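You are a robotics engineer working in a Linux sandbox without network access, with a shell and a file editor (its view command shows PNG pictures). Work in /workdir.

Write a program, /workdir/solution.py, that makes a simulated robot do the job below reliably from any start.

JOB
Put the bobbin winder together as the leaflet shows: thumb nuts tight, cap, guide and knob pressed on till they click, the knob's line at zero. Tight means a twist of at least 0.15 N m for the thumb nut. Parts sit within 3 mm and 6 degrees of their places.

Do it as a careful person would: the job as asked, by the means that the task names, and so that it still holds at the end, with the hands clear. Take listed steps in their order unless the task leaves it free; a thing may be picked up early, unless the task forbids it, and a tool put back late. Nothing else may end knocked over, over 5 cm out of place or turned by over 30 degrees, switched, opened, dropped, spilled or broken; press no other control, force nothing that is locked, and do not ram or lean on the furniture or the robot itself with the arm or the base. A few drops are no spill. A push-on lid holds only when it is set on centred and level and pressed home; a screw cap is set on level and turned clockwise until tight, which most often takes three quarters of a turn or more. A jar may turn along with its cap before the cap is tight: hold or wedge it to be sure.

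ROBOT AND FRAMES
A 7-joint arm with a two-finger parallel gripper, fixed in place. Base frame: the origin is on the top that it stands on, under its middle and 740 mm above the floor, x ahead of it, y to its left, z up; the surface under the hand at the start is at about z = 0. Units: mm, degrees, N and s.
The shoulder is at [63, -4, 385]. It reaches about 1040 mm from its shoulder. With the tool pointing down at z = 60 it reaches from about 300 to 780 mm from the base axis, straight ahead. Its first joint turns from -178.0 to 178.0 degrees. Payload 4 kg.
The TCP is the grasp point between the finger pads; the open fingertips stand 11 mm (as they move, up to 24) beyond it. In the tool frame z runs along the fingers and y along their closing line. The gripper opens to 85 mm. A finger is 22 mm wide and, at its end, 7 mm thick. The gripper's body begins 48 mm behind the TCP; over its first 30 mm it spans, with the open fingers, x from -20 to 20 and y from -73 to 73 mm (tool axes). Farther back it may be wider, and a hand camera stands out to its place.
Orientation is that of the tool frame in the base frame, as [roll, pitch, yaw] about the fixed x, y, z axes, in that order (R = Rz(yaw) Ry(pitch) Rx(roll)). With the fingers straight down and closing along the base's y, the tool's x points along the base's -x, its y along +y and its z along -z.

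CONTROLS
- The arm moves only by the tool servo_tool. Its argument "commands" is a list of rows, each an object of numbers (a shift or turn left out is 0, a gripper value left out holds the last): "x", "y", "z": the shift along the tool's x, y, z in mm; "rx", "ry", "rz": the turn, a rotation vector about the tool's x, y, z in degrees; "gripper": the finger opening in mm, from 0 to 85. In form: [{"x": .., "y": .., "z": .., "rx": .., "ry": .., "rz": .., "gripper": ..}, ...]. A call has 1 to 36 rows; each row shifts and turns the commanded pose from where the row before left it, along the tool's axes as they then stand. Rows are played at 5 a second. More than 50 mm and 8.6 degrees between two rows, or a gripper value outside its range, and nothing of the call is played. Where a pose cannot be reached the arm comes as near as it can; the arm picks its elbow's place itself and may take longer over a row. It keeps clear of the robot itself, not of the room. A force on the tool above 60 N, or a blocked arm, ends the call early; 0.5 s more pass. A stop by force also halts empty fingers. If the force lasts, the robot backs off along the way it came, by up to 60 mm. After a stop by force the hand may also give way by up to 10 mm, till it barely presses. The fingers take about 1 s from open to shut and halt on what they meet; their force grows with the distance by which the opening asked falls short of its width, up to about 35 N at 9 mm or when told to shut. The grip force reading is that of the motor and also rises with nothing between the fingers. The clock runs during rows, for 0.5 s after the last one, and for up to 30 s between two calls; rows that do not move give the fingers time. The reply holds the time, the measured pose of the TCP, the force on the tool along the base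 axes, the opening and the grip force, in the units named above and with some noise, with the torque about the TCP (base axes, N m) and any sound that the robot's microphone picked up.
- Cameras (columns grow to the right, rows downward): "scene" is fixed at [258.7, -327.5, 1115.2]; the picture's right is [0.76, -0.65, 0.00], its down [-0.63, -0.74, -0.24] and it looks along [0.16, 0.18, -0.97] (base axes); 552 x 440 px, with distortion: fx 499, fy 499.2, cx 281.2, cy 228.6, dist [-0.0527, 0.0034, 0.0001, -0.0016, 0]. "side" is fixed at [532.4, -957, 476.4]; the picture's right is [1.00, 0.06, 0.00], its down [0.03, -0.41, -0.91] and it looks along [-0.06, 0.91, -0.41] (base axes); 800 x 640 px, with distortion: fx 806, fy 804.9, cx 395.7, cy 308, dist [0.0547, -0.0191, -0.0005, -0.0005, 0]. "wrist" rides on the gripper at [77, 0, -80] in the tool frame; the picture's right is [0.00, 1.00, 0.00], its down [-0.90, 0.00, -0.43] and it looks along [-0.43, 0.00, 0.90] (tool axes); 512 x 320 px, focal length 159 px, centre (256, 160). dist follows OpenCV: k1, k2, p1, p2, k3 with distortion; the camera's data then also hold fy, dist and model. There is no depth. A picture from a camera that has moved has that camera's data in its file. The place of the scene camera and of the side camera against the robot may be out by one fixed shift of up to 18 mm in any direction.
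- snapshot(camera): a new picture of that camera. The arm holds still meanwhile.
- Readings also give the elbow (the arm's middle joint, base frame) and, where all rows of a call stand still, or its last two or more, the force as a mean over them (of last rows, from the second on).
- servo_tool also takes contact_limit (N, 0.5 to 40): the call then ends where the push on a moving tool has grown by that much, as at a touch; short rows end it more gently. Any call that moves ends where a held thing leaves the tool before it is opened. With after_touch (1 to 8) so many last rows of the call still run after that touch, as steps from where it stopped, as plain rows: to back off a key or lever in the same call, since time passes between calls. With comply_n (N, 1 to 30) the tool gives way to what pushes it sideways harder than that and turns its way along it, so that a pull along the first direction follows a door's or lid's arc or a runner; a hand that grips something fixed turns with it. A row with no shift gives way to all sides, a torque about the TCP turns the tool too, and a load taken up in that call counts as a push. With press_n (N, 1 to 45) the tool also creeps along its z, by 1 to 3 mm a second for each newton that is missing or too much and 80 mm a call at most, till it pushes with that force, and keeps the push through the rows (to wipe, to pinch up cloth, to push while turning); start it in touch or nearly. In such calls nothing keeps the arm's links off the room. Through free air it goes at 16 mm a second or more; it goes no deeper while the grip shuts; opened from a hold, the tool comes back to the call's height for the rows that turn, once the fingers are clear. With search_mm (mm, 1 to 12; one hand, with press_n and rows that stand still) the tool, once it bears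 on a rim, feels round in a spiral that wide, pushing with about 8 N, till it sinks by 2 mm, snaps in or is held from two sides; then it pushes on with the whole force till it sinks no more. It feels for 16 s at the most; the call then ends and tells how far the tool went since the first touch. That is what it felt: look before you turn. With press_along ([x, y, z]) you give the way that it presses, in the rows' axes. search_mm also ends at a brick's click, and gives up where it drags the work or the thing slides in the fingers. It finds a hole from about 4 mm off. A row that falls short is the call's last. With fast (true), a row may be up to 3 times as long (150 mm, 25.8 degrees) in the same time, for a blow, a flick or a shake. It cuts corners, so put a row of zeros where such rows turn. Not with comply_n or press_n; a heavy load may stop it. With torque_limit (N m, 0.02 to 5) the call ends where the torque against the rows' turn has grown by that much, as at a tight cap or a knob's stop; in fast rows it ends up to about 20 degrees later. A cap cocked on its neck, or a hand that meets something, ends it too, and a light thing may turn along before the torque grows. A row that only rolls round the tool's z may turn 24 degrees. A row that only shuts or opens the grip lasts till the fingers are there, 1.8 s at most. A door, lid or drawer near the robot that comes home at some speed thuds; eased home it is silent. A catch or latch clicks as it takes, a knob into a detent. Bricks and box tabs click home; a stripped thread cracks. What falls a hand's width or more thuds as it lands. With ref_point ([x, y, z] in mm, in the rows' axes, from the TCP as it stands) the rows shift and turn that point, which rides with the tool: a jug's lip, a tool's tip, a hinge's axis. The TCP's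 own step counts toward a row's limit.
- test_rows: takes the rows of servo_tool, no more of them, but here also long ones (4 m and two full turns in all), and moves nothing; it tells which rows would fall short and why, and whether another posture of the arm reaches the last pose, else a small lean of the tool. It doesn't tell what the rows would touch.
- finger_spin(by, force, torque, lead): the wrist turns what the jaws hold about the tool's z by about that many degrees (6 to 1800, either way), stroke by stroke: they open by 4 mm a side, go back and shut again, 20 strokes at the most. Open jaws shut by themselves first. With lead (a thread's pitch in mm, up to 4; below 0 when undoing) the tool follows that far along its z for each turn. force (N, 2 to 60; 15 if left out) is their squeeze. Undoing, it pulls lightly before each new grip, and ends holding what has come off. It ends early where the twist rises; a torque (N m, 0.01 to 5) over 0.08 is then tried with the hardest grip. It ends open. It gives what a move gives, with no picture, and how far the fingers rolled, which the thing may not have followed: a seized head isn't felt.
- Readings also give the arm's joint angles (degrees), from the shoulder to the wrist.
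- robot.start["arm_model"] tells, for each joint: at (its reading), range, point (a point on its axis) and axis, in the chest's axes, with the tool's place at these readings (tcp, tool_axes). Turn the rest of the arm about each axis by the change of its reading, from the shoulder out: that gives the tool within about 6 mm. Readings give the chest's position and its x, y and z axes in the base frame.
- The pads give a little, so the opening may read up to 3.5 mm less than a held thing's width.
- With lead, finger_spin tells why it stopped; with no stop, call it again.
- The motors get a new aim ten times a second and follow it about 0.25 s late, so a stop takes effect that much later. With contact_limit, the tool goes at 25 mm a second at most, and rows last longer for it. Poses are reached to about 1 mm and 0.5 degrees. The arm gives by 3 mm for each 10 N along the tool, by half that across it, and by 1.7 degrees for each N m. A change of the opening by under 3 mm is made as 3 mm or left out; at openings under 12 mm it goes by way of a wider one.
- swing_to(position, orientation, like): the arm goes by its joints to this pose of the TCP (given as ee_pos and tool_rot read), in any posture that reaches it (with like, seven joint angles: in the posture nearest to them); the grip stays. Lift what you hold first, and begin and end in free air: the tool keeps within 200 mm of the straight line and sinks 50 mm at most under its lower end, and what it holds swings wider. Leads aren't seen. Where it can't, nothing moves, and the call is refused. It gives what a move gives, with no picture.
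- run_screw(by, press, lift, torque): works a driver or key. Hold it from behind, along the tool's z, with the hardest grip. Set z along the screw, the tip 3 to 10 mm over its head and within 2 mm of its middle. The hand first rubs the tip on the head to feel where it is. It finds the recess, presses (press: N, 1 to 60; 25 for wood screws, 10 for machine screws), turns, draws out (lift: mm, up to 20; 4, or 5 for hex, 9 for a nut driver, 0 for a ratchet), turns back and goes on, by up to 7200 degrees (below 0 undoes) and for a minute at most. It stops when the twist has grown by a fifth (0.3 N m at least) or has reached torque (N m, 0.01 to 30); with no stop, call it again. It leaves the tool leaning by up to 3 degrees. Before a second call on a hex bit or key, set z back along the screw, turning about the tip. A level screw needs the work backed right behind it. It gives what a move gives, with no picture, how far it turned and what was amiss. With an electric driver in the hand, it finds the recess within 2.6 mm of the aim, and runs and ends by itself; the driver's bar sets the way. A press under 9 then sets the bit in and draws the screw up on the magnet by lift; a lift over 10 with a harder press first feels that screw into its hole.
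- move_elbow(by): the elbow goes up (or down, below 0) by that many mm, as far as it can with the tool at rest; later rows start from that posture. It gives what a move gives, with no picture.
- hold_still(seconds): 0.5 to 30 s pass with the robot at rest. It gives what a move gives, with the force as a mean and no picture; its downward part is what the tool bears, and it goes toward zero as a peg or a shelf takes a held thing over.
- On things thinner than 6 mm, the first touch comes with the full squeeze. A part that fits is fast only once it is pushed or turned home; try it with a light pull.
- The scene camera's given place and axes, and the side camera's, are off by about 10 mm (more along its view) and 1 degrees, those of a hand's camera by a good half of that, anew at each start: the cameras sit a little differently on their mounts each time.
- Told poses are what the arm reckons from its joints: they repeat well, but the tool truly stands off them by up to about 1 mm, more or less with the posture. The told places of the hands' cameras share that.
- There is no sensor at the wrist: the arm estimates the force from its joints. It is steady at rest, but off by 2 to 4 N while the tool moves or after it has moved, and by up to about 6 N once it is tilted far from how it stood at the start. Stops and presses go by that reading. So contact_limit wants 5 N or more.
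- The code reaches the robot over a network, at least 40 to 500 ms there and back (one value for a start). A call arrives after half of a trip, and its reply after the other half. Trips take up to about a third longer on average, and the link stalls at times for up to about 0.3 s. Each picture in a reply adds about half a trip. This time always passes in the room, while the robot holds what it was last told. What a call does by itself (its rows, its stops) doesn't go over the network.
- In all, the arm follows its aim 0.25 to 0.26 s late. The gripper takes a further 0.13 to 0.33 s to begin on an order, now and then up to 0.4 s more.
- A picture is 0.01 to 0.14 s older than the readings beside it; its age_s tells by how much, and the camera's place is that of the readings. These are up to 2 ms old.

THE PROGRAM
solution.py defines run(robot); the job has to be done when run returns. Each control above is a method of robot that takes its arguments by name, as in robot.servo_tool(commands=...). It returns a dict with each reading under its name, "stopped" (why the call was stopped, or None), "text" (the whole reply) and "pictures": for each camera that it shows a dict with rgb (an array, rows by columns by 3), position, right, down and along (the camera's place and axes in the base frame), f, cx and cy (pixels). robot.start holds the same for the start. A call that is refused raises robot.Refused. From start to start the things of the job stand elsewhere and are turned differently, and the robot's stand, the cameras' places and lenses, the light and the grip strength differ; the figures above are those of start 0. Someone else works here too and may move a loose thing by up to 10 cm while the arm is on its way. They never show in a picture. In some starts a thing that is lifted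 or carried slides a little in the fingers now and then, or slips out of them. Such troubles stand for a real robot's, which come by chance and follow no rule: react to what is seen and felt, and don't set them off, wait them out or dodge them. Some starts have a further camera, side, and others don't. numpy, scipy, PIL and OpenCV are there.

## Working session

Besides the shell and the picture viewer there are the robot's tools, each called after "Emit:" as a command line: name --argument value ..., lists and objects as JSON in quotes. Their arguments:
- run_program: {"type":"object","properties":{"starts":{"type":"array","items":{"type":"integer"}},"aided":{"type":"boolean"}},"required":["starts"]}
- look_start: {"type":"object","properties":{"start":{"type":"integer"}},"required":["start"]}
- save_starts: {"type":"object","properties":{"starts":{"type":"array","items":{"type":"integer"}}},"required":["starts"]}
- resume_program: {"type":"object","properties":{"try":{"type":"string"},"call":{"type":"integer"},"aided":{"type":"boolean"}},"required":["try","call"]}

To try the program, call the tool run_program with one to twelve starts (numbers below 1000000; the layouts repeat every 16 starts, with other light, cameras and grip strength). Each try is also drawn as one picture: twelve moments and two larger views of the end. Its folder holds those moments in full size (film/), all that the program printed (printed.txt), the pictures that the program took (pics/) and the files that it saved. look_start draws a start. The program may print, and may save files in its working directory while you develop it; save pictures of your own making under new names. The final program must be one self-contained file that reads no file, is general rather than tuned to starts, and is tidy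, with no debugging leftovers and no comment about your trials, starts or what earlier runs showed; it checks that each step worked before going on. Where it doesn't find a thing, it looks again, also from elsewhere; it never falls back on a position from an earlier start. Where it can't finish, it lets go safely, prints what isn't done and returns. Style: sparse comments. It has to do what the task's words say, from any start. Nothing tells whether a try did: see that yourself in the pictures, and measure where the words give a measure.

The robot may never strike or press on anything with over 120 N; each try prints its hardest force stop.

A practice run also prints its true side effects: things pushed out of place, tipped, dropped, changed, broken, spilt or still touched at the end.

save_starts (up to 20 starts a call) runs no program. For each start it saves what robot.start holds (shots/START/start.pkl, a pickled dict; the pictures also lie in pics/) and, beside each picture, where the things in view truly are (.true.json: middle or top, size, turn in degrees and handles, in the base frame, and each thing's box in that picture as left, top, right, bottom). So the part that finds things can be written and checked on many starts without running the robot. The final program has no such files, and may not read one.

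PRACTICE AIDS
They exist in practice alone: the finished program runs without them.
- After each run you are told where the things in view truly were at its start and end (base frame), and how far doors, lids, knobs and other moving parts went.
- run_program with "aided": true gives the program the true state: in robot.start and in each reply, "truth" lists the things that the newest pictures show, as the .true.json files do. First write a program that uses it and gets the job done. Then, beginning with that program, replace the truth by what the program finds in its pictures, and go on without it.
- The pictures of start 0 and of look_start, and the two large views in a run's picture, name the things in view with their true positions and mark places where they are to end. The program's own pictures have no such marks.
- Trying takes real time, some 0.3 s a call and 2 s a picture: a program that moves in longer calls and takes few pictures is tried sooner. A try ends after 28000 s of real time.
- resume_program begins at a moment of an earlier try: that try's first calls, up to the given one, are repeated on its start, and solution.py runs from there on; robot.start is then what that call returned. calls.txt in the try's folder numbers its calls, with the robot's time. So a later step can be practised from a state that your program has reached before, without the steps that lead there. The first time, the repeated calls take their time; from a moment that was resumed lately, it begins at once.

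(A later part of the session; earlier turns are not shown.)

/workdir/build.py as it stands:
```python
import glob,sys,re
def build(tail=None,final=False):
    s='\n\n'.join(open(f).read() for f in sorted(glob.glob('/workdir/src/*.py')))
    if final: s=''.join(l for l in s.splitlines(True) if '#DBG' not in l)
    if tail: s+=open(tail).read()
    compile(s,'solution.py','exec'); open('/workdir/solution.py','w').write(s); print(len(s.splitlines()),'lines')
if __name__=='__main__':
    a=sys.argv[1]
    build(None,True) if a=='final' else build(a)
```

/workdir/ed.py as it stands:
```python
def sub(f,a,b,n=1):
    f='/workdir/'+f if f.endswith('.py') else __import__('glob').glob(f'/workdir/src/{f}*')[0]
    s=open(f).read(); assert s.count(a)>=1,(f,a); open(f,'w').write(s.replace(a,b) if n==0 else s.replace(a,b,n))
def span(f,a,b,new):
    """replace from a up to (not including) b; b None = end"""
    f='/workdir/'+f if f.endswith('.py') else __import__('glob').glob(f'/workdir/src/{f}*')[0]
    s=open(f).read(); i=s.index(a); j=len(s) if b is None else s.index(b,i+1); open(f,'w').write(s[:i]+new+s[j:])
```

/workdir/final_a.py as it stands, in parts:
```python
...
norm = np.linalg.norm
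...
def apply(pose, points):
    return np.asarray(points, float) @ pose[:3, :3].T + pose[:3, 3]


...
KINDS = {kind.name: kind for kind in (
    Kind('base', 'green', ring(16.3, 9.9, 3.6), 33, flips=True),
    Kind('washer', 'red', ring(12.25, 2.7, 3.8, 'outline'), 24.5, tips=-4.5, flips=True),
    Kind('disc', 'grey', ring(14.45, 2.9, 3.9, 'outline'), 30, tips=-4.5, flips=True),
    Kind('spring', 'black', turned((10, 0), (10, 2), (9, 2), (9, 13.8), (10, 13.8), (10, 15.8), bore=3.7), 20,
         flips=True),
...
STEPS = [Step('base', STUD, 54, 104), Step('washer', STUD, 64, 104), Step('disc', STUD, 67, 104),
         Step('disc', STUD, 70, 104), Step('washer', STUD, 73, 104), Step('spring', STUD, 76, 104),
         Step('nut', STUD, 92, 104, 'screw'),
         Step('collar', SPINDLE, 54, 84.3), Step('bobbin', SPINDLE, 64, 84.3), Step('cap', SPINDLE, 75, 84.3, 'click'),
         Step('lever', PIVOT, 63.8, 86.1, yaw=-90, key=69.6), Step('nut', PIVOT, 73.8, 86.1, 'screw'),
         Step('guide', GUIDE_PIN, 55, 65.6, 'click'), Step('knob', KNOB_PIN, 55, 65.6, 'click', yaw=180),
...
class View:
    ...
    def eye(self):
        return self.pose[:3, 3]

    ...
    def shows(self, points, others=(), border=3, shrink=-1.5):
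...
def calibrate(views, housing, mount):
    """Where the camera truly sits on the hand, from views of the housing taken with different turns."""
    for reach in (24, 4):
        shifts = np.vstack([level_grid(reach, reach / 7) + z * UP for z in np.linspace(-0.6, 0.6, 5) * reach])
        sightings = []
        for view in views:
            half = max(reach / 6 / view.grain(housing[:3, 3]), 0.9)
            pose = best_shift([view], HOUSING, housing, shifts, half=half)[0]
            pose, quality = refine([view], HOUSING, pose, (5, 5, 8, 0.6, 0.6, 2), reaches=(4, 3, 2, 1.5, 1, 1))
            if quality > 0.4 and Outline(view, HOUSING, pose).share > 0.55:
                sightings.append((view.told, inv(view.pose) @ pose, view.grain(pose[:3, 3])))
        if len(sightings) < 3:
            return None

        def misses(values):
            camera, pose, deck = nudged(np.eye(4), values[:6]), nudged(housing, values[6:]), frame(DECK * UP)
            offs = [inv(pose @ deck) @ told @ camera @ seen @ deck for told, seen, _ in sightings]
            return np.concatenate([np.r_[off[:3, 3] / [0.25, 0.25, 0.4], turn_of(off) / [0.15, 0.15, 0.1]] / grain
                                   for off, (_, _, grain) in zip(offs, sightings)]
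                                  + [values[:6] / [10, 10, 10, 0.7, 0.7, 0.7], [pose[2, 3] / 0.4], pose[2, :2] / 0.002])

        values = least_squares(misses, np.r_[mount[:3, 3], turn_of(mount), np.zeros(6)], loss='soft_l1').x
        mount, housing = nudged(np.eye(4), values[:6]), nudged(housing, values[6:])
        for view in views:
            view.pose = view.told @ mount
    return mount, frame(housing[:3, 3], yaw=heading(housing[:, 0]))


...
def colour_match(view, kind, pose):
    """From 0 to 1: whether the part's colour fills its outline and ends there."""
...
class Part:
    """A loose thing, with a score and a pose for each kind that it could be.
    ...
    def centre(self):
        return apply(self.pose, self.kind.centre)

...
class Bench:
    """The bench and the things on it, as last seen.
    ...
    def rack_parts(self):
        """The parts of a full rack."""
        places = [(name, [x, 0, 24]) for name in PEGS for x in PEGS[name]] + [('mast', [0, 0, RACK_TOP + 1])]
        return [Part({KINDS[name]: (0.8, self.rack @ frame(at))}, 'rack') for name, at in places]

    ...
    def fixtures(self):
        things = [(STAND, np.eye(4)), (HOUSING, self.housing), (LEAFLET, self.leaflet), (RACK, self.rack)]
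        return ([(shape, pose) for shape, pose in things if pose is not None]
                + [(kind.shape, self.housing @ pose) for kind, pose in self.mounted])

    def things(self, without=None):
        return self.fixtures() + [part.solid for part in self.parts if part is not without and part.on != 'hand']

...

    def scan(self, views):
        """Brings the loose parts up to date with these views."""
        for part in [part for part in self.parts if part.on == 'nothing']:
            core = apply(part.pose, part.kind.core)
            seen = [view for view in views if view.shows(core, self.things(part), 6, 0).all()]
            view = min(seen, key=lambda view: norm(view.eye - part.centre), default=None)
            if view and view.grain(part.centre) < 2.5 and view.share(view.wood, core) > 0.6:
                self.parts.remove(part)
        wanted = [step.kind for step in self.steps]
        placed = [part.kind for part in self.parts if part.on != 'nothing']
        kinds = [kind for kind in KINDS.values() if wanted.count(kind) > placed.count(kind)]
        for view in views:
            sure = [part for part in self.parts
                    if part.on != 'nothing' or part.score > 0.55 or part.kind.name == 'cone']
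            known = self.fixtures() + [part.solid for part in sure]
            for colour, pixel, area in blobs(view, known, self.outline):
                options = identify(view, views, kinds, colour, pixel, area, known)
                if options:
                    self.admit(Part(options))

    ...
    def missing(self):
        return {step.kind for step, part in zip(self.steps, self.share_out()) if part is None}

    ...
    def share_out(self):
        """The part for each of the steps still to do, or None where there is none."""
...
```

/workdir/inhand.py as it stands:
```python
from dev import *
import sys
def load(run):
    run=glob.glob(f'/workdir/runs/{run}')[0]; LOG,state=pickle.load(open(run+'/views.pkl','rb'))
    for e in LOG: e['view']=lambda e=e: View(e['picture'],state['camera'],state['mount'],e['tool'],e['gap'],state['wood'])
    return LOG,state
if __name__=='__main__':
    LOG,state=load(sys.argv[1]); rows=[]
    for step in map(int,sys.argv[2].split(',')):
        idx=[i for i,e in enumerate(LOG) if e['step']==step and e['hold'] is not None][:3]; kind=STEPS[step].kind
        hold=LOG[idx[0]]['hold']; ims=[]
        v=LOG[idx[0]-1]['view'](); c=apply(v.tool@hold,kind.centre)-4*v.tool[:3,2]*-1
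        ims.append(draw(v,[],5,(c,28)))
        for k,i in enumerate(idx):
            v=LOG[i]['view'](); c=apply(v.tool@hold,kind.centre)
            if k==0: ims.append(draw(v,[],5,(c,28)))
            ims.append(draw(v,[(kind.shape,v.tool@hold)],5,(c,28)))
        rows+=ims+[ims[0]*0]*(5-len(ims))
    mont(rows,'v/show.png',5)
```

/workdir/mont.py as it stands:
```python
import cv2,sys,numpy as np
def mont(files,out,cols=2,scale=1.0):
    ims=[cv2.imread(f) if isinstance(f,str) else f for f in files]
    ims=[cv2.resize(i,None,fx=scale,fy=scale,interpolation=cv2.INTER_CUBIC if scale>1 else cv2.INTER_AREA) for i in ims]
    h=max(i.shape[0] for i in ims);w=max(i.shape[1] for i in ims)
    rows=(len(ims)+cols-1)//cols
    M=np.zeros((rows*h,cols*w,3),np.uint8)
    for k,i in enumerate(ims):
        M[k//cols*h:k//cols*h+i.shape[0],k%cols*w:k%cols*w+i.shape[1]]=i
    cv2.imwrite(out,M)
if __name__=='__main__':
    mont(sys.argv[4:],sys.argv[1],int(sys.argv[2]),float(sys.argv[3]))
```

View /workdir/v/show.png

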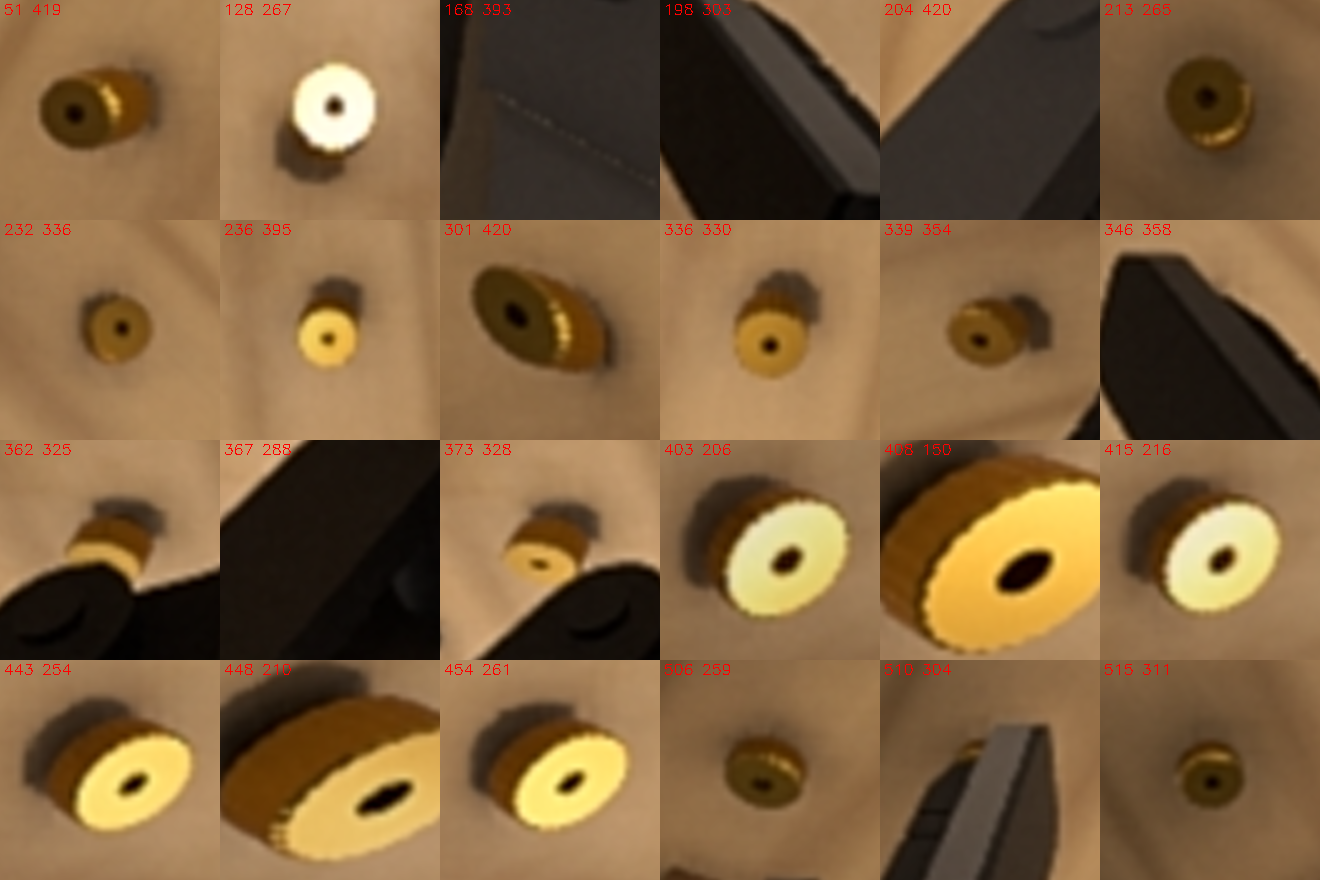

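```bash
cd /workdir; cp -r src src_old11; cat ed.py; cat > e9.py <<'E'
from ed import *
sub('g','''        for view in views:
            sure = [part for part in self.parts
                    if part.on != 'nothing' or part.score > 0.55 or part.kind.name == 'cone']
            known = self.fixtures() + [part.solid for part in sure]
''','''        for view in views:
            known = self.fixtures() + [part.solid for part in self.parts if self.explains(part, view)]
''')
sub('g','''    def scan(self, views):
''','''    def explains(self, part, view):
        """Whether a part is known well enough to account for what this view shows at its place."""
        if part.on != 'nothing' or part.kind.name == 'cone':
            return True
        # Glare bleaches any colour, so a later view may prove a part to be something else.
        bare = view.shows(apply(part.pose, part.kind.core), self.things(part), 6, 0).all()
        return part.score > 0.55 and not (bare and colour_match(view, part.kind, part.pose) < 0.25)

    def scan(self, views):
''')
E
python e9.py; cat > t61.py <<'E'
import sys,time
import dev
from inhand import *
old=lambda self,part,view: part.on != 'nothing' or part.score > 0.55 or part.kind.name == 'cone'
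new=Bench.explains
import builtins
for run in sorted(glob.glob('runs/'+sys.argv[1])):
    name=run.split('/')[1]
    LOG,state=load(name); f=sorted(glob.glob(run+'/state_*.pkl'))[0]; s=pickle.load(open(f,'rb'))
    views=[e['view']() for e in LOG if e['time']<=s['time']]
    views=[v for v in views if v.eye[2]<345]
    out=[]
    for fn in (old,new):
        Bench.explains=fn; b=Bench(); b.outline,b.housing,b.leaflet,b.rack=s['outline'],s['housing'],s['leaflet'],s['rack']; b.parts=b.rack_parts()
        t=time.process_time(); dev.print=lambda *a,**k:None
        b.scan(views); sh=b.share_out()
        out.append((len(views),round(time.process_time()-t),[k.name for k in b.missing()],[(p.kind.name,round(float(p.score),2),p.centre.round().tolist()) for p in b.parts if p not in sh],{(p.kind.name,round(float(p.score),2)) for p in sh if p}))
    print(name,*[o[:4] for o in out],out[0][4]-out[1][4],out[1][4]-out[0][4],flush=True)
E
(OMP_NUM_THREADS=1 timeout 560 python t61.py '052_start18[3-9]' > v/o1.txt 2>&1 &) ; OMP_NUM_THREADS=1 timeout 560 python t61.py '050_*' > v/o2.txt 2>&1; sleep 5; cat v/o1.txt v/o2.txt
```

```text
def sub(f,a,b,n=1):
    f='/workdir/'+f if f.endswith('.py') else __import__('glob').glob(f'/workdir/src/{f}*')[0]
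    s=open(f).read(); assert s.count(a)>=1,(f,a); open(f,'w').write(s.replace(a,b) if n==0 else s.replace(a,b,n))
def span(f,a,b,new):
    """replace from a up to (not including) b; b None = end"""
    f='/workdir/'+f if f.endswith('.py') else __import__('glob').glob(f'/workdir/src/{f}*')[0]
    s=open(f).read(); i=s.index(a); j=len(s) if b is None else s.index(b,i+1); open(f,'w').write(s[:i]+new+s[j:])
052_start183 (17, 14, [], []) (17, 14, [], []) set() set()
052_start184 (24, 21, [], []) (24, 21, [], []) set() set()
052_start185 (15, 14, [], [('guide', 0.3, [822.0, -260.0, 7.0])]) (15, 14, [], [('guide', 0.3, [822.0, -260.0, 7.0])]) set() set()
052_start186 (16, 8, [], []) (16, 8, [], []) set() set()
052_start187 (15, 9, [], [('collar', 0.66, [14.0, 265.0, 5.0])]) (15, 8, [], [('collar', 0.66, [14.0, 265.0, 5.0])]) set() set()
052_start188 (15, 12, [], []) (15, 12, [], []) set() set()
052_start189 (39, 8, [], []) (39, 8, [], []) set() set()
050_start176 (17, 7, [], []) (17, 7, [], []) set() set()
050_start177 (16, 6, [], [('guide', 0.39, [548.0, -416.0, 7.0]), ('guide', 0.43, [193.0, 375.0, 7.0])]) (16, 6, [], [('guide', 0.39, [548.0, -416.0, 7.0]), ('guide', 0.43, [193.0, 375.0, 7.0])]) set() set()
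050_start178 (16, 8, [], [('guide', 0.34, [829.0, -238.0, 7.0])]) (16, 8, [], [('guide', 0.34, [829.0, -238.0, 7.0])]) set() set()
050_start179 (14, 9, [], []) (14, 9, [], []) set() set()
050_start181 (15, 11, [], []) (15, 11, [], []) set() set()
050_start190 (18, 18, [], [('bobbin', 0.35, [526.0, 408.0, 13.0])]) (18, 18, [], [('bobbin', 0.35, [526.0, 408.0, 13.0])]) set() set()
050_start191 (17, 17, [], [('knob', 0.66, [222.0, -10.0, 8.0])]) (17, 17, [], [('knob', 0.66, [222.0, -10.0, 8.0])]) set() set()
050_start197 (15, 22, [], []) (15, 22, [], []) set() set()
050_start207 (17, 8, [], []) (17, 9, [], []) set() set()
050_start213 (16, 11, [], []) (16, 10, [], []) set() set()
050_start223 (16, 7, [], []) (16, 7, [], []) set() set()
050_start229 (33, 14, [], []) (33, 14, [], []) set() set()
```

```bash
cd /workdir; cat > t62.py <<'E'
import sys,time
import dev
from inhand import *
old=lambda self,part,view: part.on != 'nothing' or part.score > 0.55 or part.kind.name == 'cone'
new=Bench.explains
LOG,state=load('052_start189')
for f,t0,t1 in (('00357.0',200,357),('01574.7',1580,1815)):
  s=pickle.load(open(f'runs/052_start189/state_{f}.pkl','rb'))
  for fn in (old,new):
    Bench.explains=fn; b=Bench(); b.outline,b.housing,b.leaflet,b.rack=s['outline'],s['housing'],s['leaflet'],s['rack']
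    for o,r,n,fast in s['parts']:
        p=Part({KINDS[k]:v for k,v in o.items()},r); p.kind=KINDS[n]; b.parts.append(p)
    b.mounted=[(KINDS[k],p) for k,p in s['mounted']]; b.steps=STEPS[s['done']:]; b.surveyed=True
    for e in LOG:
        if t0<e['time']<t1 and b.missing():
            b.scan([e['view']()]); last=e['time']
    print(f,fn is new,last,[k.name for k in b.missing()],[(p.kind.name,round(float(p.score),2),p.centre.round().tolist()) for p in b.parts if norm(p.centre-[403,-186,7])<30])
E
OMP_NUM_THREADS=1 timeout 560 python t62.py; python kn.py '052_start185'; cat kn.py
```

```text
00357.0 False 345.5 ['nut'] [('bobbin', 0.55, [403.0, -187.0, 5.0])]
00357.0 True 213.1 [] [('nut', 0.82, [404.0, -185.0, 9.0])]
01574.7 False 1800.4 ['nut'] [('bobbin', 0.55, [403.0, -187.0, 5.0])]
01574.7 True 1586.5 [] [('nut', 0.81, [405.0, -187.0, 9.0])]
052_start185 line 29.5@0.8 -0.8@1.0 -1.2@1.2 -0.1@1.4 -0.4@1.4 0.2@1.5 clicks 3 tight 2
"""kn.py RUNGLOB [show]: direction of the knob's line in the later views; clicks and torque stops"""
from inhand import *
import re
ims=[]
for f in sorted(glob.glob(f'/workdir/runs/{sys.argv[1]}')):
    L,S=load(f.split('/')[-1]); H=S['housing']; top=apply(H,[*KNOB_PIN,72.6])
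    others=[(KINDS[k].shape,H@p) for k,p in S['mounted'] if k!='knob']
    V=[(e,e['view']()) for e in L if e['step']>=13 and norm(e['tool'][:3,3]-top)<200]
    t13=max(e['time'] for e in L if e['step']==13)
    V=[(e,v) for e,v in V if (e['step']>13 or e['time']>=t13) and v.shows(top+level_grid(14,7),[(e_k.shape,v.tool@e['hold']) for e_k in [STEPS[min(e['step'],18)].kind] if e['hold'] is not None],shrink=0).all()]
    V=sorted(V,key=lambda ev:ev[1].grain(top)*norm(ev[1].eye-top)/(ev[1].eye-top)[2])[:6]; out=[]
    for e,v in V:
        x,y=np.meshgrid(np.arange(-16,16,.2),np.arange(16,-16,-.2))
        im=sample(v.rgb,v.project(apply(H,np.stack([x+KNOB_PIN[0],y+KNOB_PIN[1],0*x+72.6],-1)))); g=im.mean(-1)
        zone=(x>-11)&(x<-2.5)&(abs(y)<5); w=np.maximum(g-(g[zone].max()+np.percentile(g[zone],20))/2,0)*zone
        cols=w.sum(0)>0
        if cols.sum()>25 and np.median(g[np.hypot(x,y)<11])<0.7*g[zone].max():
            yc=(w*y).sum(0)[cols]/w.sum(0)[cols]; out.append(f"{np.degrees(np.arctan(np.polyfit(x[0][cols],yc,1)[0])):.1f}@{v.grain(top):.1f}")
        ims.append(np.clip(im[...,::-1],0,255).astype(np.uint8))
    ims+=[ims[0]*0]*(6-len(V))
    log=open(f+'/log.txt').read()
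    print(f.split('/')[-1],'line',' '.join(out),'clicks',len(re.findall(r'press \d+ True',log)),'tight',log.count('torque asked'))
cv2.imwrite('/workdir/v/a.png',np.vstack([np.hstack(ims[i:i+6]) for i in range(0,len(ims),6)]))
```

View /workdir/v/a.png

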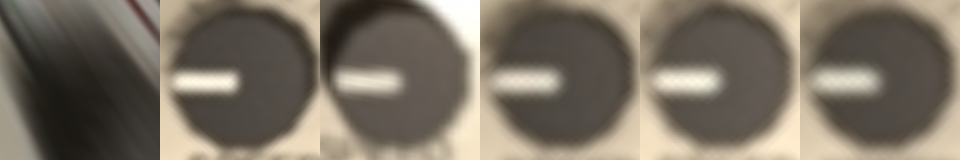

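```bash
cd /workdir; sed -n 100,135p src/j_job.py; cat src/f_arm.py
```

```text
            if pick is None and attempt and part.on == 'nothing' and not part.stirred:
                self.draw_out(part)
            if part.on == 'pin' and (pick is None or part.stirred):
                part.stirred = True
                break
            if pick is None or part.stirred:
                views = self.scout.close_views(part, 3)
                (bench.settle if part.on == 'nothing' else bench.review)(part, views)
                bench.scan(views)
                continue
            print(step.kind.name, 't', hand.reply['time'], part.on, part.centre.round(), 'lean', lean_of(part.pose).round(), 'tilt', np.degrees(np.arcsin(pick.tool[2, 0])).round(), 'cost', round(pick.cost, 1), 'stage' * (pick.stance is not None))  #DBG
            hand.grip(pick.opening)
            self.go(pick)
            views = [hand.look()]
            bench.review(part, views)
            bench.scan(views)
            if part in bench.candidates() and not part.stirred:
                if np.less(apart(planned, part.pose, part.kind.centre), (8, 12)).all():
                    return part, pick.carried(part.pose @ inv(planned))
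            else:
                self.scout.dead_ends.append(pick.tool)
        raise Trouble('there is no way to take it')

    def draw_out(self, part):
        """Drags a part away from what keeps the fingers from it."""
        hand, move = self.hand, self.plan(part, Planner.drag)
        print('   drag', move and (move.back[0][1] - move.tool)[:3, 3].round(), move and move.tool[2, :3].round(2))  #DBG
        if move is None:
            return
        hand.grip(0)
        self.go(move)
        start, end, clear = move.back[0]
        self.way_out, self.opening, part.stirred = [move.there[0][0]], 0, True
        hand.glide(backed(start, 8), step=5, contact_limit=8)
        if apart(hand.tool, start)[0] < 10:
            hand.glide(start, step=1.5, contact_limit=6)
# ---------------------------------------------------------------- the arm

class Arm:
    """Kinematics from the robot's own model, for many postures at once."""

    def __init__(self, start):
        model = start['arm_model']
        chest = frame(start['chest position'], np.array(start['chest axes']).T)
        self.rest, self.limits = np.array(model['at'], float), np.array(model['range'], float)
        self.points = apply(chest, model['point'])
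        axes = np.array(model['axis']) @ chest[:3, :3].T
        self.axes = axes / norm(axes, axis=1)[:, None]
        self.tool = chest @ frame(model['tcp'], Rotation.from_matrix(np.array(model['tool_axes']).T).as_matrix())
        self.skew = np.cross(np.eye(3), self.axes[:, None])
        self.foot = self.points[0] * [1, 1, 0]

    def forward(self, joints):
        """Tool poses, and the points and axes of the joints."""
        angles = np.radians(joints - self.rest)[..., None, None]
        turns = np.eye(3) + np.sin(angles) * self.skew + (1 - np.cos(angles)) * (self.skew @ self.skew)
        rotation, shift = np.tile(np.eye(3), (len(joints), 1, 1)), np.zeros((len(joints), 3))
        points, axes = [], []
        for number, (point, axis) in enumerate(zip(self.points, self.axes)):
            points.append(rotation @ point + shift)
            axes.append(rotation @ axis)
            rotation = rotation @ turns[:, number]
            shift = points[-1] - rotation @ point
        poses = np.tile(np.eye(4), (len(joints), 1, 1))
        poses[:, :3, :3], poses[:, :3, 3] = rotation, shift
        return poses @ self.tool, np.stack(points, 1), np.stack(axes, 1)

    def solve(self, poses, seeds, rounds=25):
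        """Joints that reach the poses with the seeds' upper-arm twist, and how far inside their range."""
        joints, free = np.array(seeds, float), [0, 1, 3, 4, 5, 6]
        todo = np.arange(len(joints))
        for _ in range(rounds):
            now, points, axes = self.forward(joints[todo])
            twist = Rotation.from_matrix(poses[todo, :3, :3] @ now[:, :3, :3].transpose(0, 2, 1)).as_rotvec()
            error = np.hstack([(poses[todo, :3, 3] - now[:, :3, 3]) / 300, twist])
            slope = np.concatenate([np.cross(axes, now[:, None, :3, 3] - points) / 300, axes], 2)[:, free]
            damped = slope @ slope.transpose(0, 2, 1) + 3e-4 * np.eye(6)
            step = np.linalg.solve(damped, slope @ error[..., None])[..., 0]
            step *= np.minimum(1, 0.6 / (abs(step).max(1, keepdims=True) + 1e-9))
            joints[np.ix_(todo, free)] += np.degrees(step)
            todo = todo[abs(error).max(1) > 3e-3]
            if not len(todo):
                break
        joints = wrap(joints)
        spare = self.spare(joints).min(1)
        spare[todo] = -np.inf
        return joints, spare

    def spare(self, joints):
        return np.minimum(joints - self.limits[:, 0], self.limits[:, 1] - joints)

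    def postures(self, poses):
        """For each pose its easiest posture and a cost, which is infinite out of reach."""
        poses, twists = np.array(poses), np.array([0, 30, -30, 60, -60])
        wrists = poses[:, :3, 3] - 310 * poses[:, :3, 2] - self.foot
        bearing = np.degrees(np.arctan2(wrists[:, 1], wrists[:, 0]))
        seeds = np.tile([0.0, 45, 0, 95, 0, 40, 0], (len(poses), len(twists), 1))
        seeds[..., 0], seeds[..., 2] = bearing[:, None] + 0.6 * twists, twists
        seeds, goals = seeds.reshape(-1, 7), np.repeat(poses, len(twists), 0)
        off = self.forward(seeds)[0][:, :3, :3].transpose(0, 2, 1) @ goals[:, :3, :3]
        roll = np.degrees(np.arctan2(off[:, 1, 0] - off[:, 0, 1], off[:, 0, 0] + off[:, 1, 1]))
        seeds[:, 6] = roll * np.sign(self.axes[6] @ self.tool[:3, 2])
        joints, spare = self.solve(goals, seeds)
        flipped = wrap(joints * [1, 1, 1, 1, 1, -1, 1] + [0, 0, 0, 0, 180, 0, 180])
        joints = np.stack([joints, flipped], 1)
        room = self.spare(joints)
        cost = ((np.maximum(0, 1 - room / [25, 15, 25, 12, 35, 15, 40]) ** 2 * [3, 3, 3, 2, 3, 3, 3]).sum(-1)
                + np.maximum(0, 1 - abs(joints[..., 5]) / 25) + np.maximum(0, 1 - joints[..., 3] / 40) * 3
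                + (abs(joints[..., 2]) / 70) ** 2 + (abs(joints[..., 4]) / 130) ** 2)
        usable = (room > [3, 3, 3, 1, 8, 3, 8]).all(-1) & np.isfinite(spare)[:, None] & (joints[..., 3] > 15)
        cost = np.where(usable, cost, np.inf).reshape(len(poses), -1)
        best, rows = cost.argmin(1), np.arange(len(poses))
        return joints.reshape(len(poses), -1, 7)[rows, best], cost[rows, best]

    def plain_routes(self, ends):
        """Ways between two postures, direct or lifted at either end; shortest first."""
        lifted = []
        for joints, tool in zip(ends, self.forward(ends)[0]):
            out = (tool[:3, 3] - self.foot) * [1, 1, 0]
            inward = out * (420 / norm(out) - 1)
            poses = np.array([shifted(tool, rise * UP + pull * inward)
                              for rise, pull in ((70, 0), (150, 0), (150, 0.5), (250, 0.2), (250, 0.8), (380, 0.8))])
            found, spare = self.solve(poses, np.tile(joints, (len(poses), 1)))
            found = found[(spare > 2) & (abs(found - joints).max(1) < 100) & (poses[:, 2, 3] < 560)]
            lifted.append([[]] + [[q] for q in found] + [[joints - [0, lean, 0, 0, 0, 0, 0]] for lean in (15, 30)])
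        routes = [[ends[0], *a, *b, ends[1]] for a in lifted[0] for b in lifted[1]]
        return sorted(routes, key=lambda route: abs(np.diff(route, axis=0))[:, :6].max(1).sum() + 10 * len(route))

    def sought_route(self, ends, is_free):
        """A way found by growing a tree of postures from either end, or None."""
        low = np.maximum(ends.min(0) - [35, 40, 25, 35, 40, 40, 50], self.limits[:, 0] + 6)
        high = np.minimum(ends.max(0) + [35, 5, 25, 10, 40, 40, 50], self.limits[:, 1] - 6)
        trees = [[ends[0]]], [[ends[1]]]
        for number in range(300):
            own, other = trees[number % 2], trees[1 - number % 2]
            aim = CHANCE.uniform(low, high)
            branch = min(own, key=lambda branch: stride(branch[-1], aim))
            bud = branch[-1] + (aim - branch[-1]) * min(1, CHANCE.uniform(40, 300) / stride(branch[-1], aim))
            if is_free(branch[-1], bud):
                own.append(branch + [bud])
                facing = min(other, key=lambda branch: stride(branch[-1], bud))
                if is_free(bud, facing[-1]):
                    route = (own[-1] + facing[::-1])[::-1 if number % 2 else 1]
                    for i in reversed(range(1, len(route) - 1)):
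                        if is_free(route[i - 1], route[i + 1]):
                            del route[i]
                    return route
        return None


def box_distances(points, boxes, most=45):
    """How far each box is from the nearest point, up to most; points are given as three rows."""
    low, high = boxes[:, ::2].astype(np.float32), boxes[:, 1::2].astype(np.float32)
    near = ((points > low.min(0)[:, None] - most) & (points < high.max(0)[:, None] + most)).all(0)
    squares = 0
    for row, a, b in zip(points[:, near], low.T[..., None], high.T[..., None]):
        squares = squares + (row - np.clip(row, a, b)) ** 2
    return np.sqrt(squares.min(1, initial=most ** 2))


class Space:
    """What the hand and the arm have to keep clear of: things, a floor, and a fence round the bench."""
    MARGINS = np.array([1.5] * 4 + [4] * 4 + [6, 6, 8, 8, 8, 10])

    def __init__(self, arm, things, fence, floor=0.0):
        self.arm, self.floor = arm, floor
        self.normals, self.offsets = sides_of(fence)
        points = np.vstack([apply(pose, shape.skin()) for shape, pose in things])
        self.points = np.ascontiguousarray(points.T, np.float32)
        self.tall = points[(points[:, 2] > 90) & (norm((points - arm.foot)[:, :2], axis=1) > 60)][::2]

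    def seen_from(self, pose):
        back = inv(pose).astype(np.float32)
        return back[:3, :3] @ self.points + back[:3, 3:]

    def rooms(self, tool, gap, load=None):
        """Distances to spare from the hand to the things, the floor and the fence.

        load is a held shape with its pose in the tool's frame.
        """
        boxes = hand_boxes(gap)
        # The very tips are meant to come close to whatever bears a part.
        boxes[:4, 5] -= [6, 6, 3, 3]
        ways = np.vstack([-UP, np.c_[self.normals, np.zeros(len(self.normals))]])
        turned_ways = (ways @ tool[:3, :3])[:, None]
        extents = np.maximum(boxes[:, ::2] * turned_ways, boxes[:, 1::2] * turned_ways).sum(-1)
        planes = (np.r_[-self.floor, self.offsets - 10] - ways @ tool[:3, 3])[:, None] - extents
        distances = np.array([box_distances(self.seen_from(tool), boxes), planes[0], planes[1:].min(0)])
        rooms = (distances - np.where(distances > 0, self.MARGINS, 10)).min(1)
        if load is not None:
            shape, pose = load
            bounds = np.stack([shape.corners.min(0), shape.corners.max(0)], 1).reshape(1, 6)
            lowest = apply(tool @ pose, shape.corners)[:, 2].min()
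            rooms[:2] = np.minimum(rooms[:2], [box_distances(self.seen_from(tool @ pose), bounds)[0] - 2, lowest - 2])
        return rooms

    def room(self, tool, gap):
        return self.rooms(tool, gap).min()

    def arm_room(self, tool, joint_points):
        chain = [*joint_points[[1, 3, 5]], apply(tool, [0, 0, -190])]
        room = np.inf
        for a, b, radius in zip(chain, chain[1:], (60, 60, 55)):
            share = np.clip((self.tall - a) @ (b - a) / ((b - a) @ (b - a)), 0, 1)
            nearest = norm(self.tall - a - share[:, None] * (b - a), axis=1).min()
            room = min(room, min(nearest, b[2], (self.offsets - self.normals @ b[:2]).min()) - radius)
        return room

    def room_along(self, poses, gap, least=0.0):
        room, way = np.inf, [poses[0]]
        for pose in poses[1:]:
            way += between(way[-1], pose, 16, 8)
        for tool in sorted(way, key=lambda tool: tool[2, 3]):
            room = min(room, self.room(tool, gap))
            if room < least:
                break
        return room

    def clearances(self, joints, gap, load):
        """Yields the number of each posture with the rooms of hand and arm, the lowest tool first."""
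        tools, points, _ = self.arm.forward(joints)
        for i in np.argsort(tools[:, 2, 3]):
            yield i, np.r_[self.rooms(tools[i], gap, load), self.arm_room(tools[i], points[i])]

    def routes(self, ends, gap, load, berths):
        """Yields free ways between two postures, with a wide berth first; it narrows toward the ends."""
        marks = np.array([[0, 0, 0, 1], [90, 0, -100, 1]]).T
        places, at_ends = self.arm.forward(ends)[0] @ marks, dict(self.clearances(ends, gap, load))
        tight = np.minimum([at_ends[0], at_ends[1]], 0)

        def is_free(*route):
            joints = np.vstack([np.linspace(a, b, int(stride(a, b) / 8) + 2) for a, b in zip(route, route[1:])])
            gone = norm((self.arm.forward(joints)[0] @ marks)[:, None] - places, axis=2).max(-1, keepdims=True)
            least = np.minimum((tight + 0.25 * gone).min(1) - 3, berth)
            return all((rooms >= least[i]).all() for i, rooms in self.clearances(joints, gap, load))

        plain = self.arm.plain_routes(ends)
        for berth in berths:
            yield from (route for route in plain if is_free(*route))
            if berth < 20:
                yield from filter(None, (self.arm.sought_route(ends, is_free) for _ in range(2)))


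def stride(a, b):
    """A measure of how far the arm sweeps between two postures."""
    return abs(b - a) @ [4, 4, 3, 3, 2, 2, 1]


def between(start, end, step, angle, least=1):
    """Poses on the straight way from start to end."""
    shift, twist = end[:3, 3] - start[:3, 3], turn_of(end[:3, :3] @ start[:3, :3].T)
    count = max(int(max(norm(shift) / step, norm(twist) / angle)) + 1, least)
    return [nudged(start, np.r_[shift, twist] * i / count) for i in range(1, count + 1)]


def rows_through(poses):
    steps = [inv(a) @ b for a, b in zip(poses, poses[1:])]
    return [dict(zip(('x', 'y', 'z', 'rx', 'ry', 'rz'), map(float, np.r_[s[:3, 3], turn_of(s)]))) for s in steps]


class Hand:
    """The robot's controls, with its latest readings."""

    def __init__(self, robot):
        self.robot, self.arm = robot, Arm(robot.start)
        self.holding, self.clicked = None, False
        self.note(robot.start)
        picture = robot.start['pictures']['wrist']
        self.aim, self.camera, self.mount = self.tool, inv(self.tool) @ camera_pose(picture), np.eye(4)
        self.wood = wood_tint(tint_of(picture['rgb']))
        self.view = View(picture, self.camera, self.mount, self.tool, self.gap, self.wood)

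    def note(self, reply):
        self.reply = reply
        self.tool = frame(reply['ee_pos'], Rotation.from_euler('xyz', reply['tool_rot'], degrees=True).as_matrix())
        self.joints, self.gap = np.array(reply['joint angles'], float), reply['finger_gap']
        self.clicked |= bool(re.search(r'heard:.*(snap|click)', reply['text']))

    def call(self, name, aim=None, **arguments):
        """Runs a control and returns why it stopped early, or None; aim is the pose that it asks for."""
        self.note(getattr(self.robot, name)(**arguments))
        trace(self, name, arguments)  #DBG
        stopped = self.reply['stopped']
        # The arm lands with some scatter, which is not to be carried into the next rows.
        near = aim is not None and not stopped and apart(aim, self.tool)[0] < 1.5
        self.aim = between(aim, self.tool, np.inf, np.inf, 2)[0] if near else self.tool
        if self.holding and self.holding.has_gone(stopped):
            self.holding = None
            raise Lost('the part slipped out of the fingers')
        return stopped

    def wait(self, seconds=0.5):
        self.call('hold_still', self.aim, seconds=seconds)

    def look(self):
        self.wait()
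        reply = self.robot.snapshot(camera='wrist')
        self.view = View(reply['pictures']['wrist'], self.camera, self.mount, self.tool, self.gap, self.wood)
        keep(self, reply)  #DBG
        return self.view

    def footprint(self):
        """Points round the ground that the arm now covers."""
        joints = self.arm.forward(self.joints[None])[1][0]
        return np.vstack([circle(85, 0, point)[:, :2] for point in joints[[1, 3, 5]]]
                         + [circle(40, 0, apply(self.tool, point))[:, :2]
                            for point in itertools.product((-50, 90), (-65, 65), (0,))])

    def grip(self, opening):
        self.holding = None
        self.call('servo_tool', self.aim, commands=[{'gripper': float(opening)}])

    def calm_fingers(self):
        """Waits till the opening is steady; on felt the fingers chatter for a while."""
        gaps = [self.gap]
        while len(gaps) < 3 or np.ptp(gaps[-3:]) > 0.8 and len(gaps) < 15:
            self.wait()
            gaps.append(self.gap)

    def glide(self, *poses, step=25.0, **limits):
        """Moves on straight lines through the poses; returns why it stopped early, or None."""
        path = [self.aim]
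        for pose in poses:
            path += between(path[-1], pose, step, 6)
        for first in range(0, len(path) - 1, 36):
            leg = path[first:first + 37]
            stopped = self.call('servo_tool', leg[-1], commands=rows_through(leg), **limits)
            if stopped:
                return stopped
        return None

    def press_down(self, force, seconds, **search):
        self.call('servo_tool', commands=[{}] * int(5 * seconds), press_n=force,
                  press_along=(-self.tool[2, :3]).tolist(), **search)

    def swing(self, joints, pose=None, splits=2):
        """Goes to a posture; a swing that is refused is tried in halves."""
        maybe_drop(self, joints)  #DBG
        pose = self.arm.forward(joints[None])[0][0] if pose is None else pose
        angles = Rotation.from_matrix(pose[:3, :3]).as_euler('xyz', degrees=True)
        try:
            stopped = self.call('swing_to', pose, position=pose[:3, 3].tolist(), orientation=angles.tolist(),
                                like=joints.tolist())
        except self.robot.Refused:
            print('   refused', self.joints.round(), joints.round(), splits)  #DBG
            if not splits or abs(joints - self.joints).max() < 20:
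                raise
            self.swing((self.joints + joints) / 2, None, splits - 1)
            return self.swing(joints, pose, splits - 1)
        if stopped:
            raise Trouble(f'the arm was stopped on its way: {stopped}')

    def travel(self, pose, joints, space, load=None, berths=(28, 14, 4)):
        """Swings to the pose by a free route."""
        for refusals in range(3):
            routes = space.routes(np.array([self.joints, joints]), self.gap, load, berths)
            route = next(itertools.islice(routes, refusals, None), None)
            if route is None:
                break
            try:
                for stop in route[1:]:
                    legs = int(abs(stop - self.joints)[:6].max() / 60) + 1
                    for leg in np.linspace(self.joints, stop, legs + 1)[1:]:
                        self.swing(leg, pose if np.allclose(leg, joints) else None)
                return
            except self.robot.Refused:
                continue
        raise NoWay('no free way there')
```

```bash
cd /workdir; cat > e10.py <<'E'
from ed import *
span('g','    def explains(self, part, view):','    def scan(self, views):','''    def explains(self, part, view):
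        """Whether a part is known well enough to account for what this view shows at its place."""
        if part.on != 'nothing' or part.kind.name == 'cone':
            return True
        if part not in self.share_out() or part.score < 0.55:
            return False
        # Glare bleaches any colour, so a later view may prove a part to be something else.
        in_sight = view.shows(apply(part.pose, part.kind.core), self.things(part), 6, 0).all()
        return not in_sight or colour_match(view, part.kind, part.pose) > 0.25

''')
E
python e10.py; OMP_NUM_THREADS=1 timeout 200 python t62.py;  (OMP_NUM_THREADS=1 timeout 500 python t61.py '052_start18[3-9]' > v/o1.txt 2>&1 &) ; OMP_NUM_THREADS=1 timeout 500 python t61.py '050_*' > v/o2.txt 2>&1; sleep 5; cat v/o1.txt v/o2.txt
```

```text
00357.0 False 345.5 ['nut'] [('bobbin', 0.55, [403.0, -187.0, 5.0])]
00357.0 True 213.1 [] [('nut', 0.82, [404.0, -185.0, 9.0])]
01574.7 False 1800.4 ['nut'] [('bobbin', 0.55, [403.0, -187.0, 5.0])]
01574.7 True 1586.5 [] [('nut', 0.81, [405.0, -187.0, 9.0])]
052_start183 (17, 14, [], []) (17, 14, [], []) set() set()
052_start184 (24, 21, [], []) (24, 21, [], []) set() set()
052_start185 (15, 14, [], [('guide', 0.3, [822.0, -260.0, 7.0])]) (15, 14, [], [('guide', 0.3, [822.0, -260.0, 7.0])]) set() set()
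052_start186 (16, 9, [], []) (16, 9, [], []) set() set()
052_start187 (15, 9, [], [('collar', 0.66, [14.0, 265.0, 5.0])]) (15, 9, [], [('collar', 0.66, [14.0, 265.0, 5.0])]) set() set()
052_start188 (15, 13, [], []) (15, 13, [], []) set() set()
052_start189 (39, 8, [], []) (39, 8, [], []) set() set()
050_start176 (17, 7, [], []) (17, 7, [], []) set() set()
050_start177 (16, 6, [], [('guide', 0.39, [548.0, -416.0, 7.0]), ('guide', 0.43, [193.0, 375.0, 7.0])]) (16, 6, [], [('guide', 0.39, [548.0, -416.0, 7.0]), ('guide', 0.43, [193.0, 375.0, 7.0])]) set() set()
050_start178 (16, 8, [], [('guide', 0.34, [829.0, -238.0, 7.0])]) (16, 8, [], [('guide', 0.34, [829.0, -238.0, 7.0])]) set() set()
050_start179 (14, 9, [], []) (14, 9, [], []) set() set()
050_start181 (15, 11, [], []) (15, 11, [], []) set() set()
050_start190 (18, 19, [], [('bobbin', 0.35, [526.0, 408.0, 13.0])]) (18, 18, [], [('bobbin', 0.35, [526.0, 408.0, 13.0])]) set() set()
050_start191 (17, 18, [], [('knob', 0.66, [222.0, -10.0, 8.0])]) (17, 17, [], [('knob', 0.66, [222.0, -10.0, 8.0])]) set() set()
050_start197 (15, 23, [], []) (15, 22, [], []) set() set()
050_start207 (17, 9, [], []) (17, 9, [], []) set() set()
050_start213 (16, 11, [], []) (16, 10, [], []) set() set()
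050_start223 (16, 8, [], []) (16, 8, [], []) set() set()
050_start229 (33, 14, [], []) (33, 13, [], []) set() set()
```

```bash
cd /workdir; cat dv.sh; ./dv.sh 'pass'
```

```text
#!/bin/bash
# dv.sh 'python settings' : dev build with overrides
cd /workdir; python build.py tail_dev.py; echo "$1" >> solution.py
2542 lines
```

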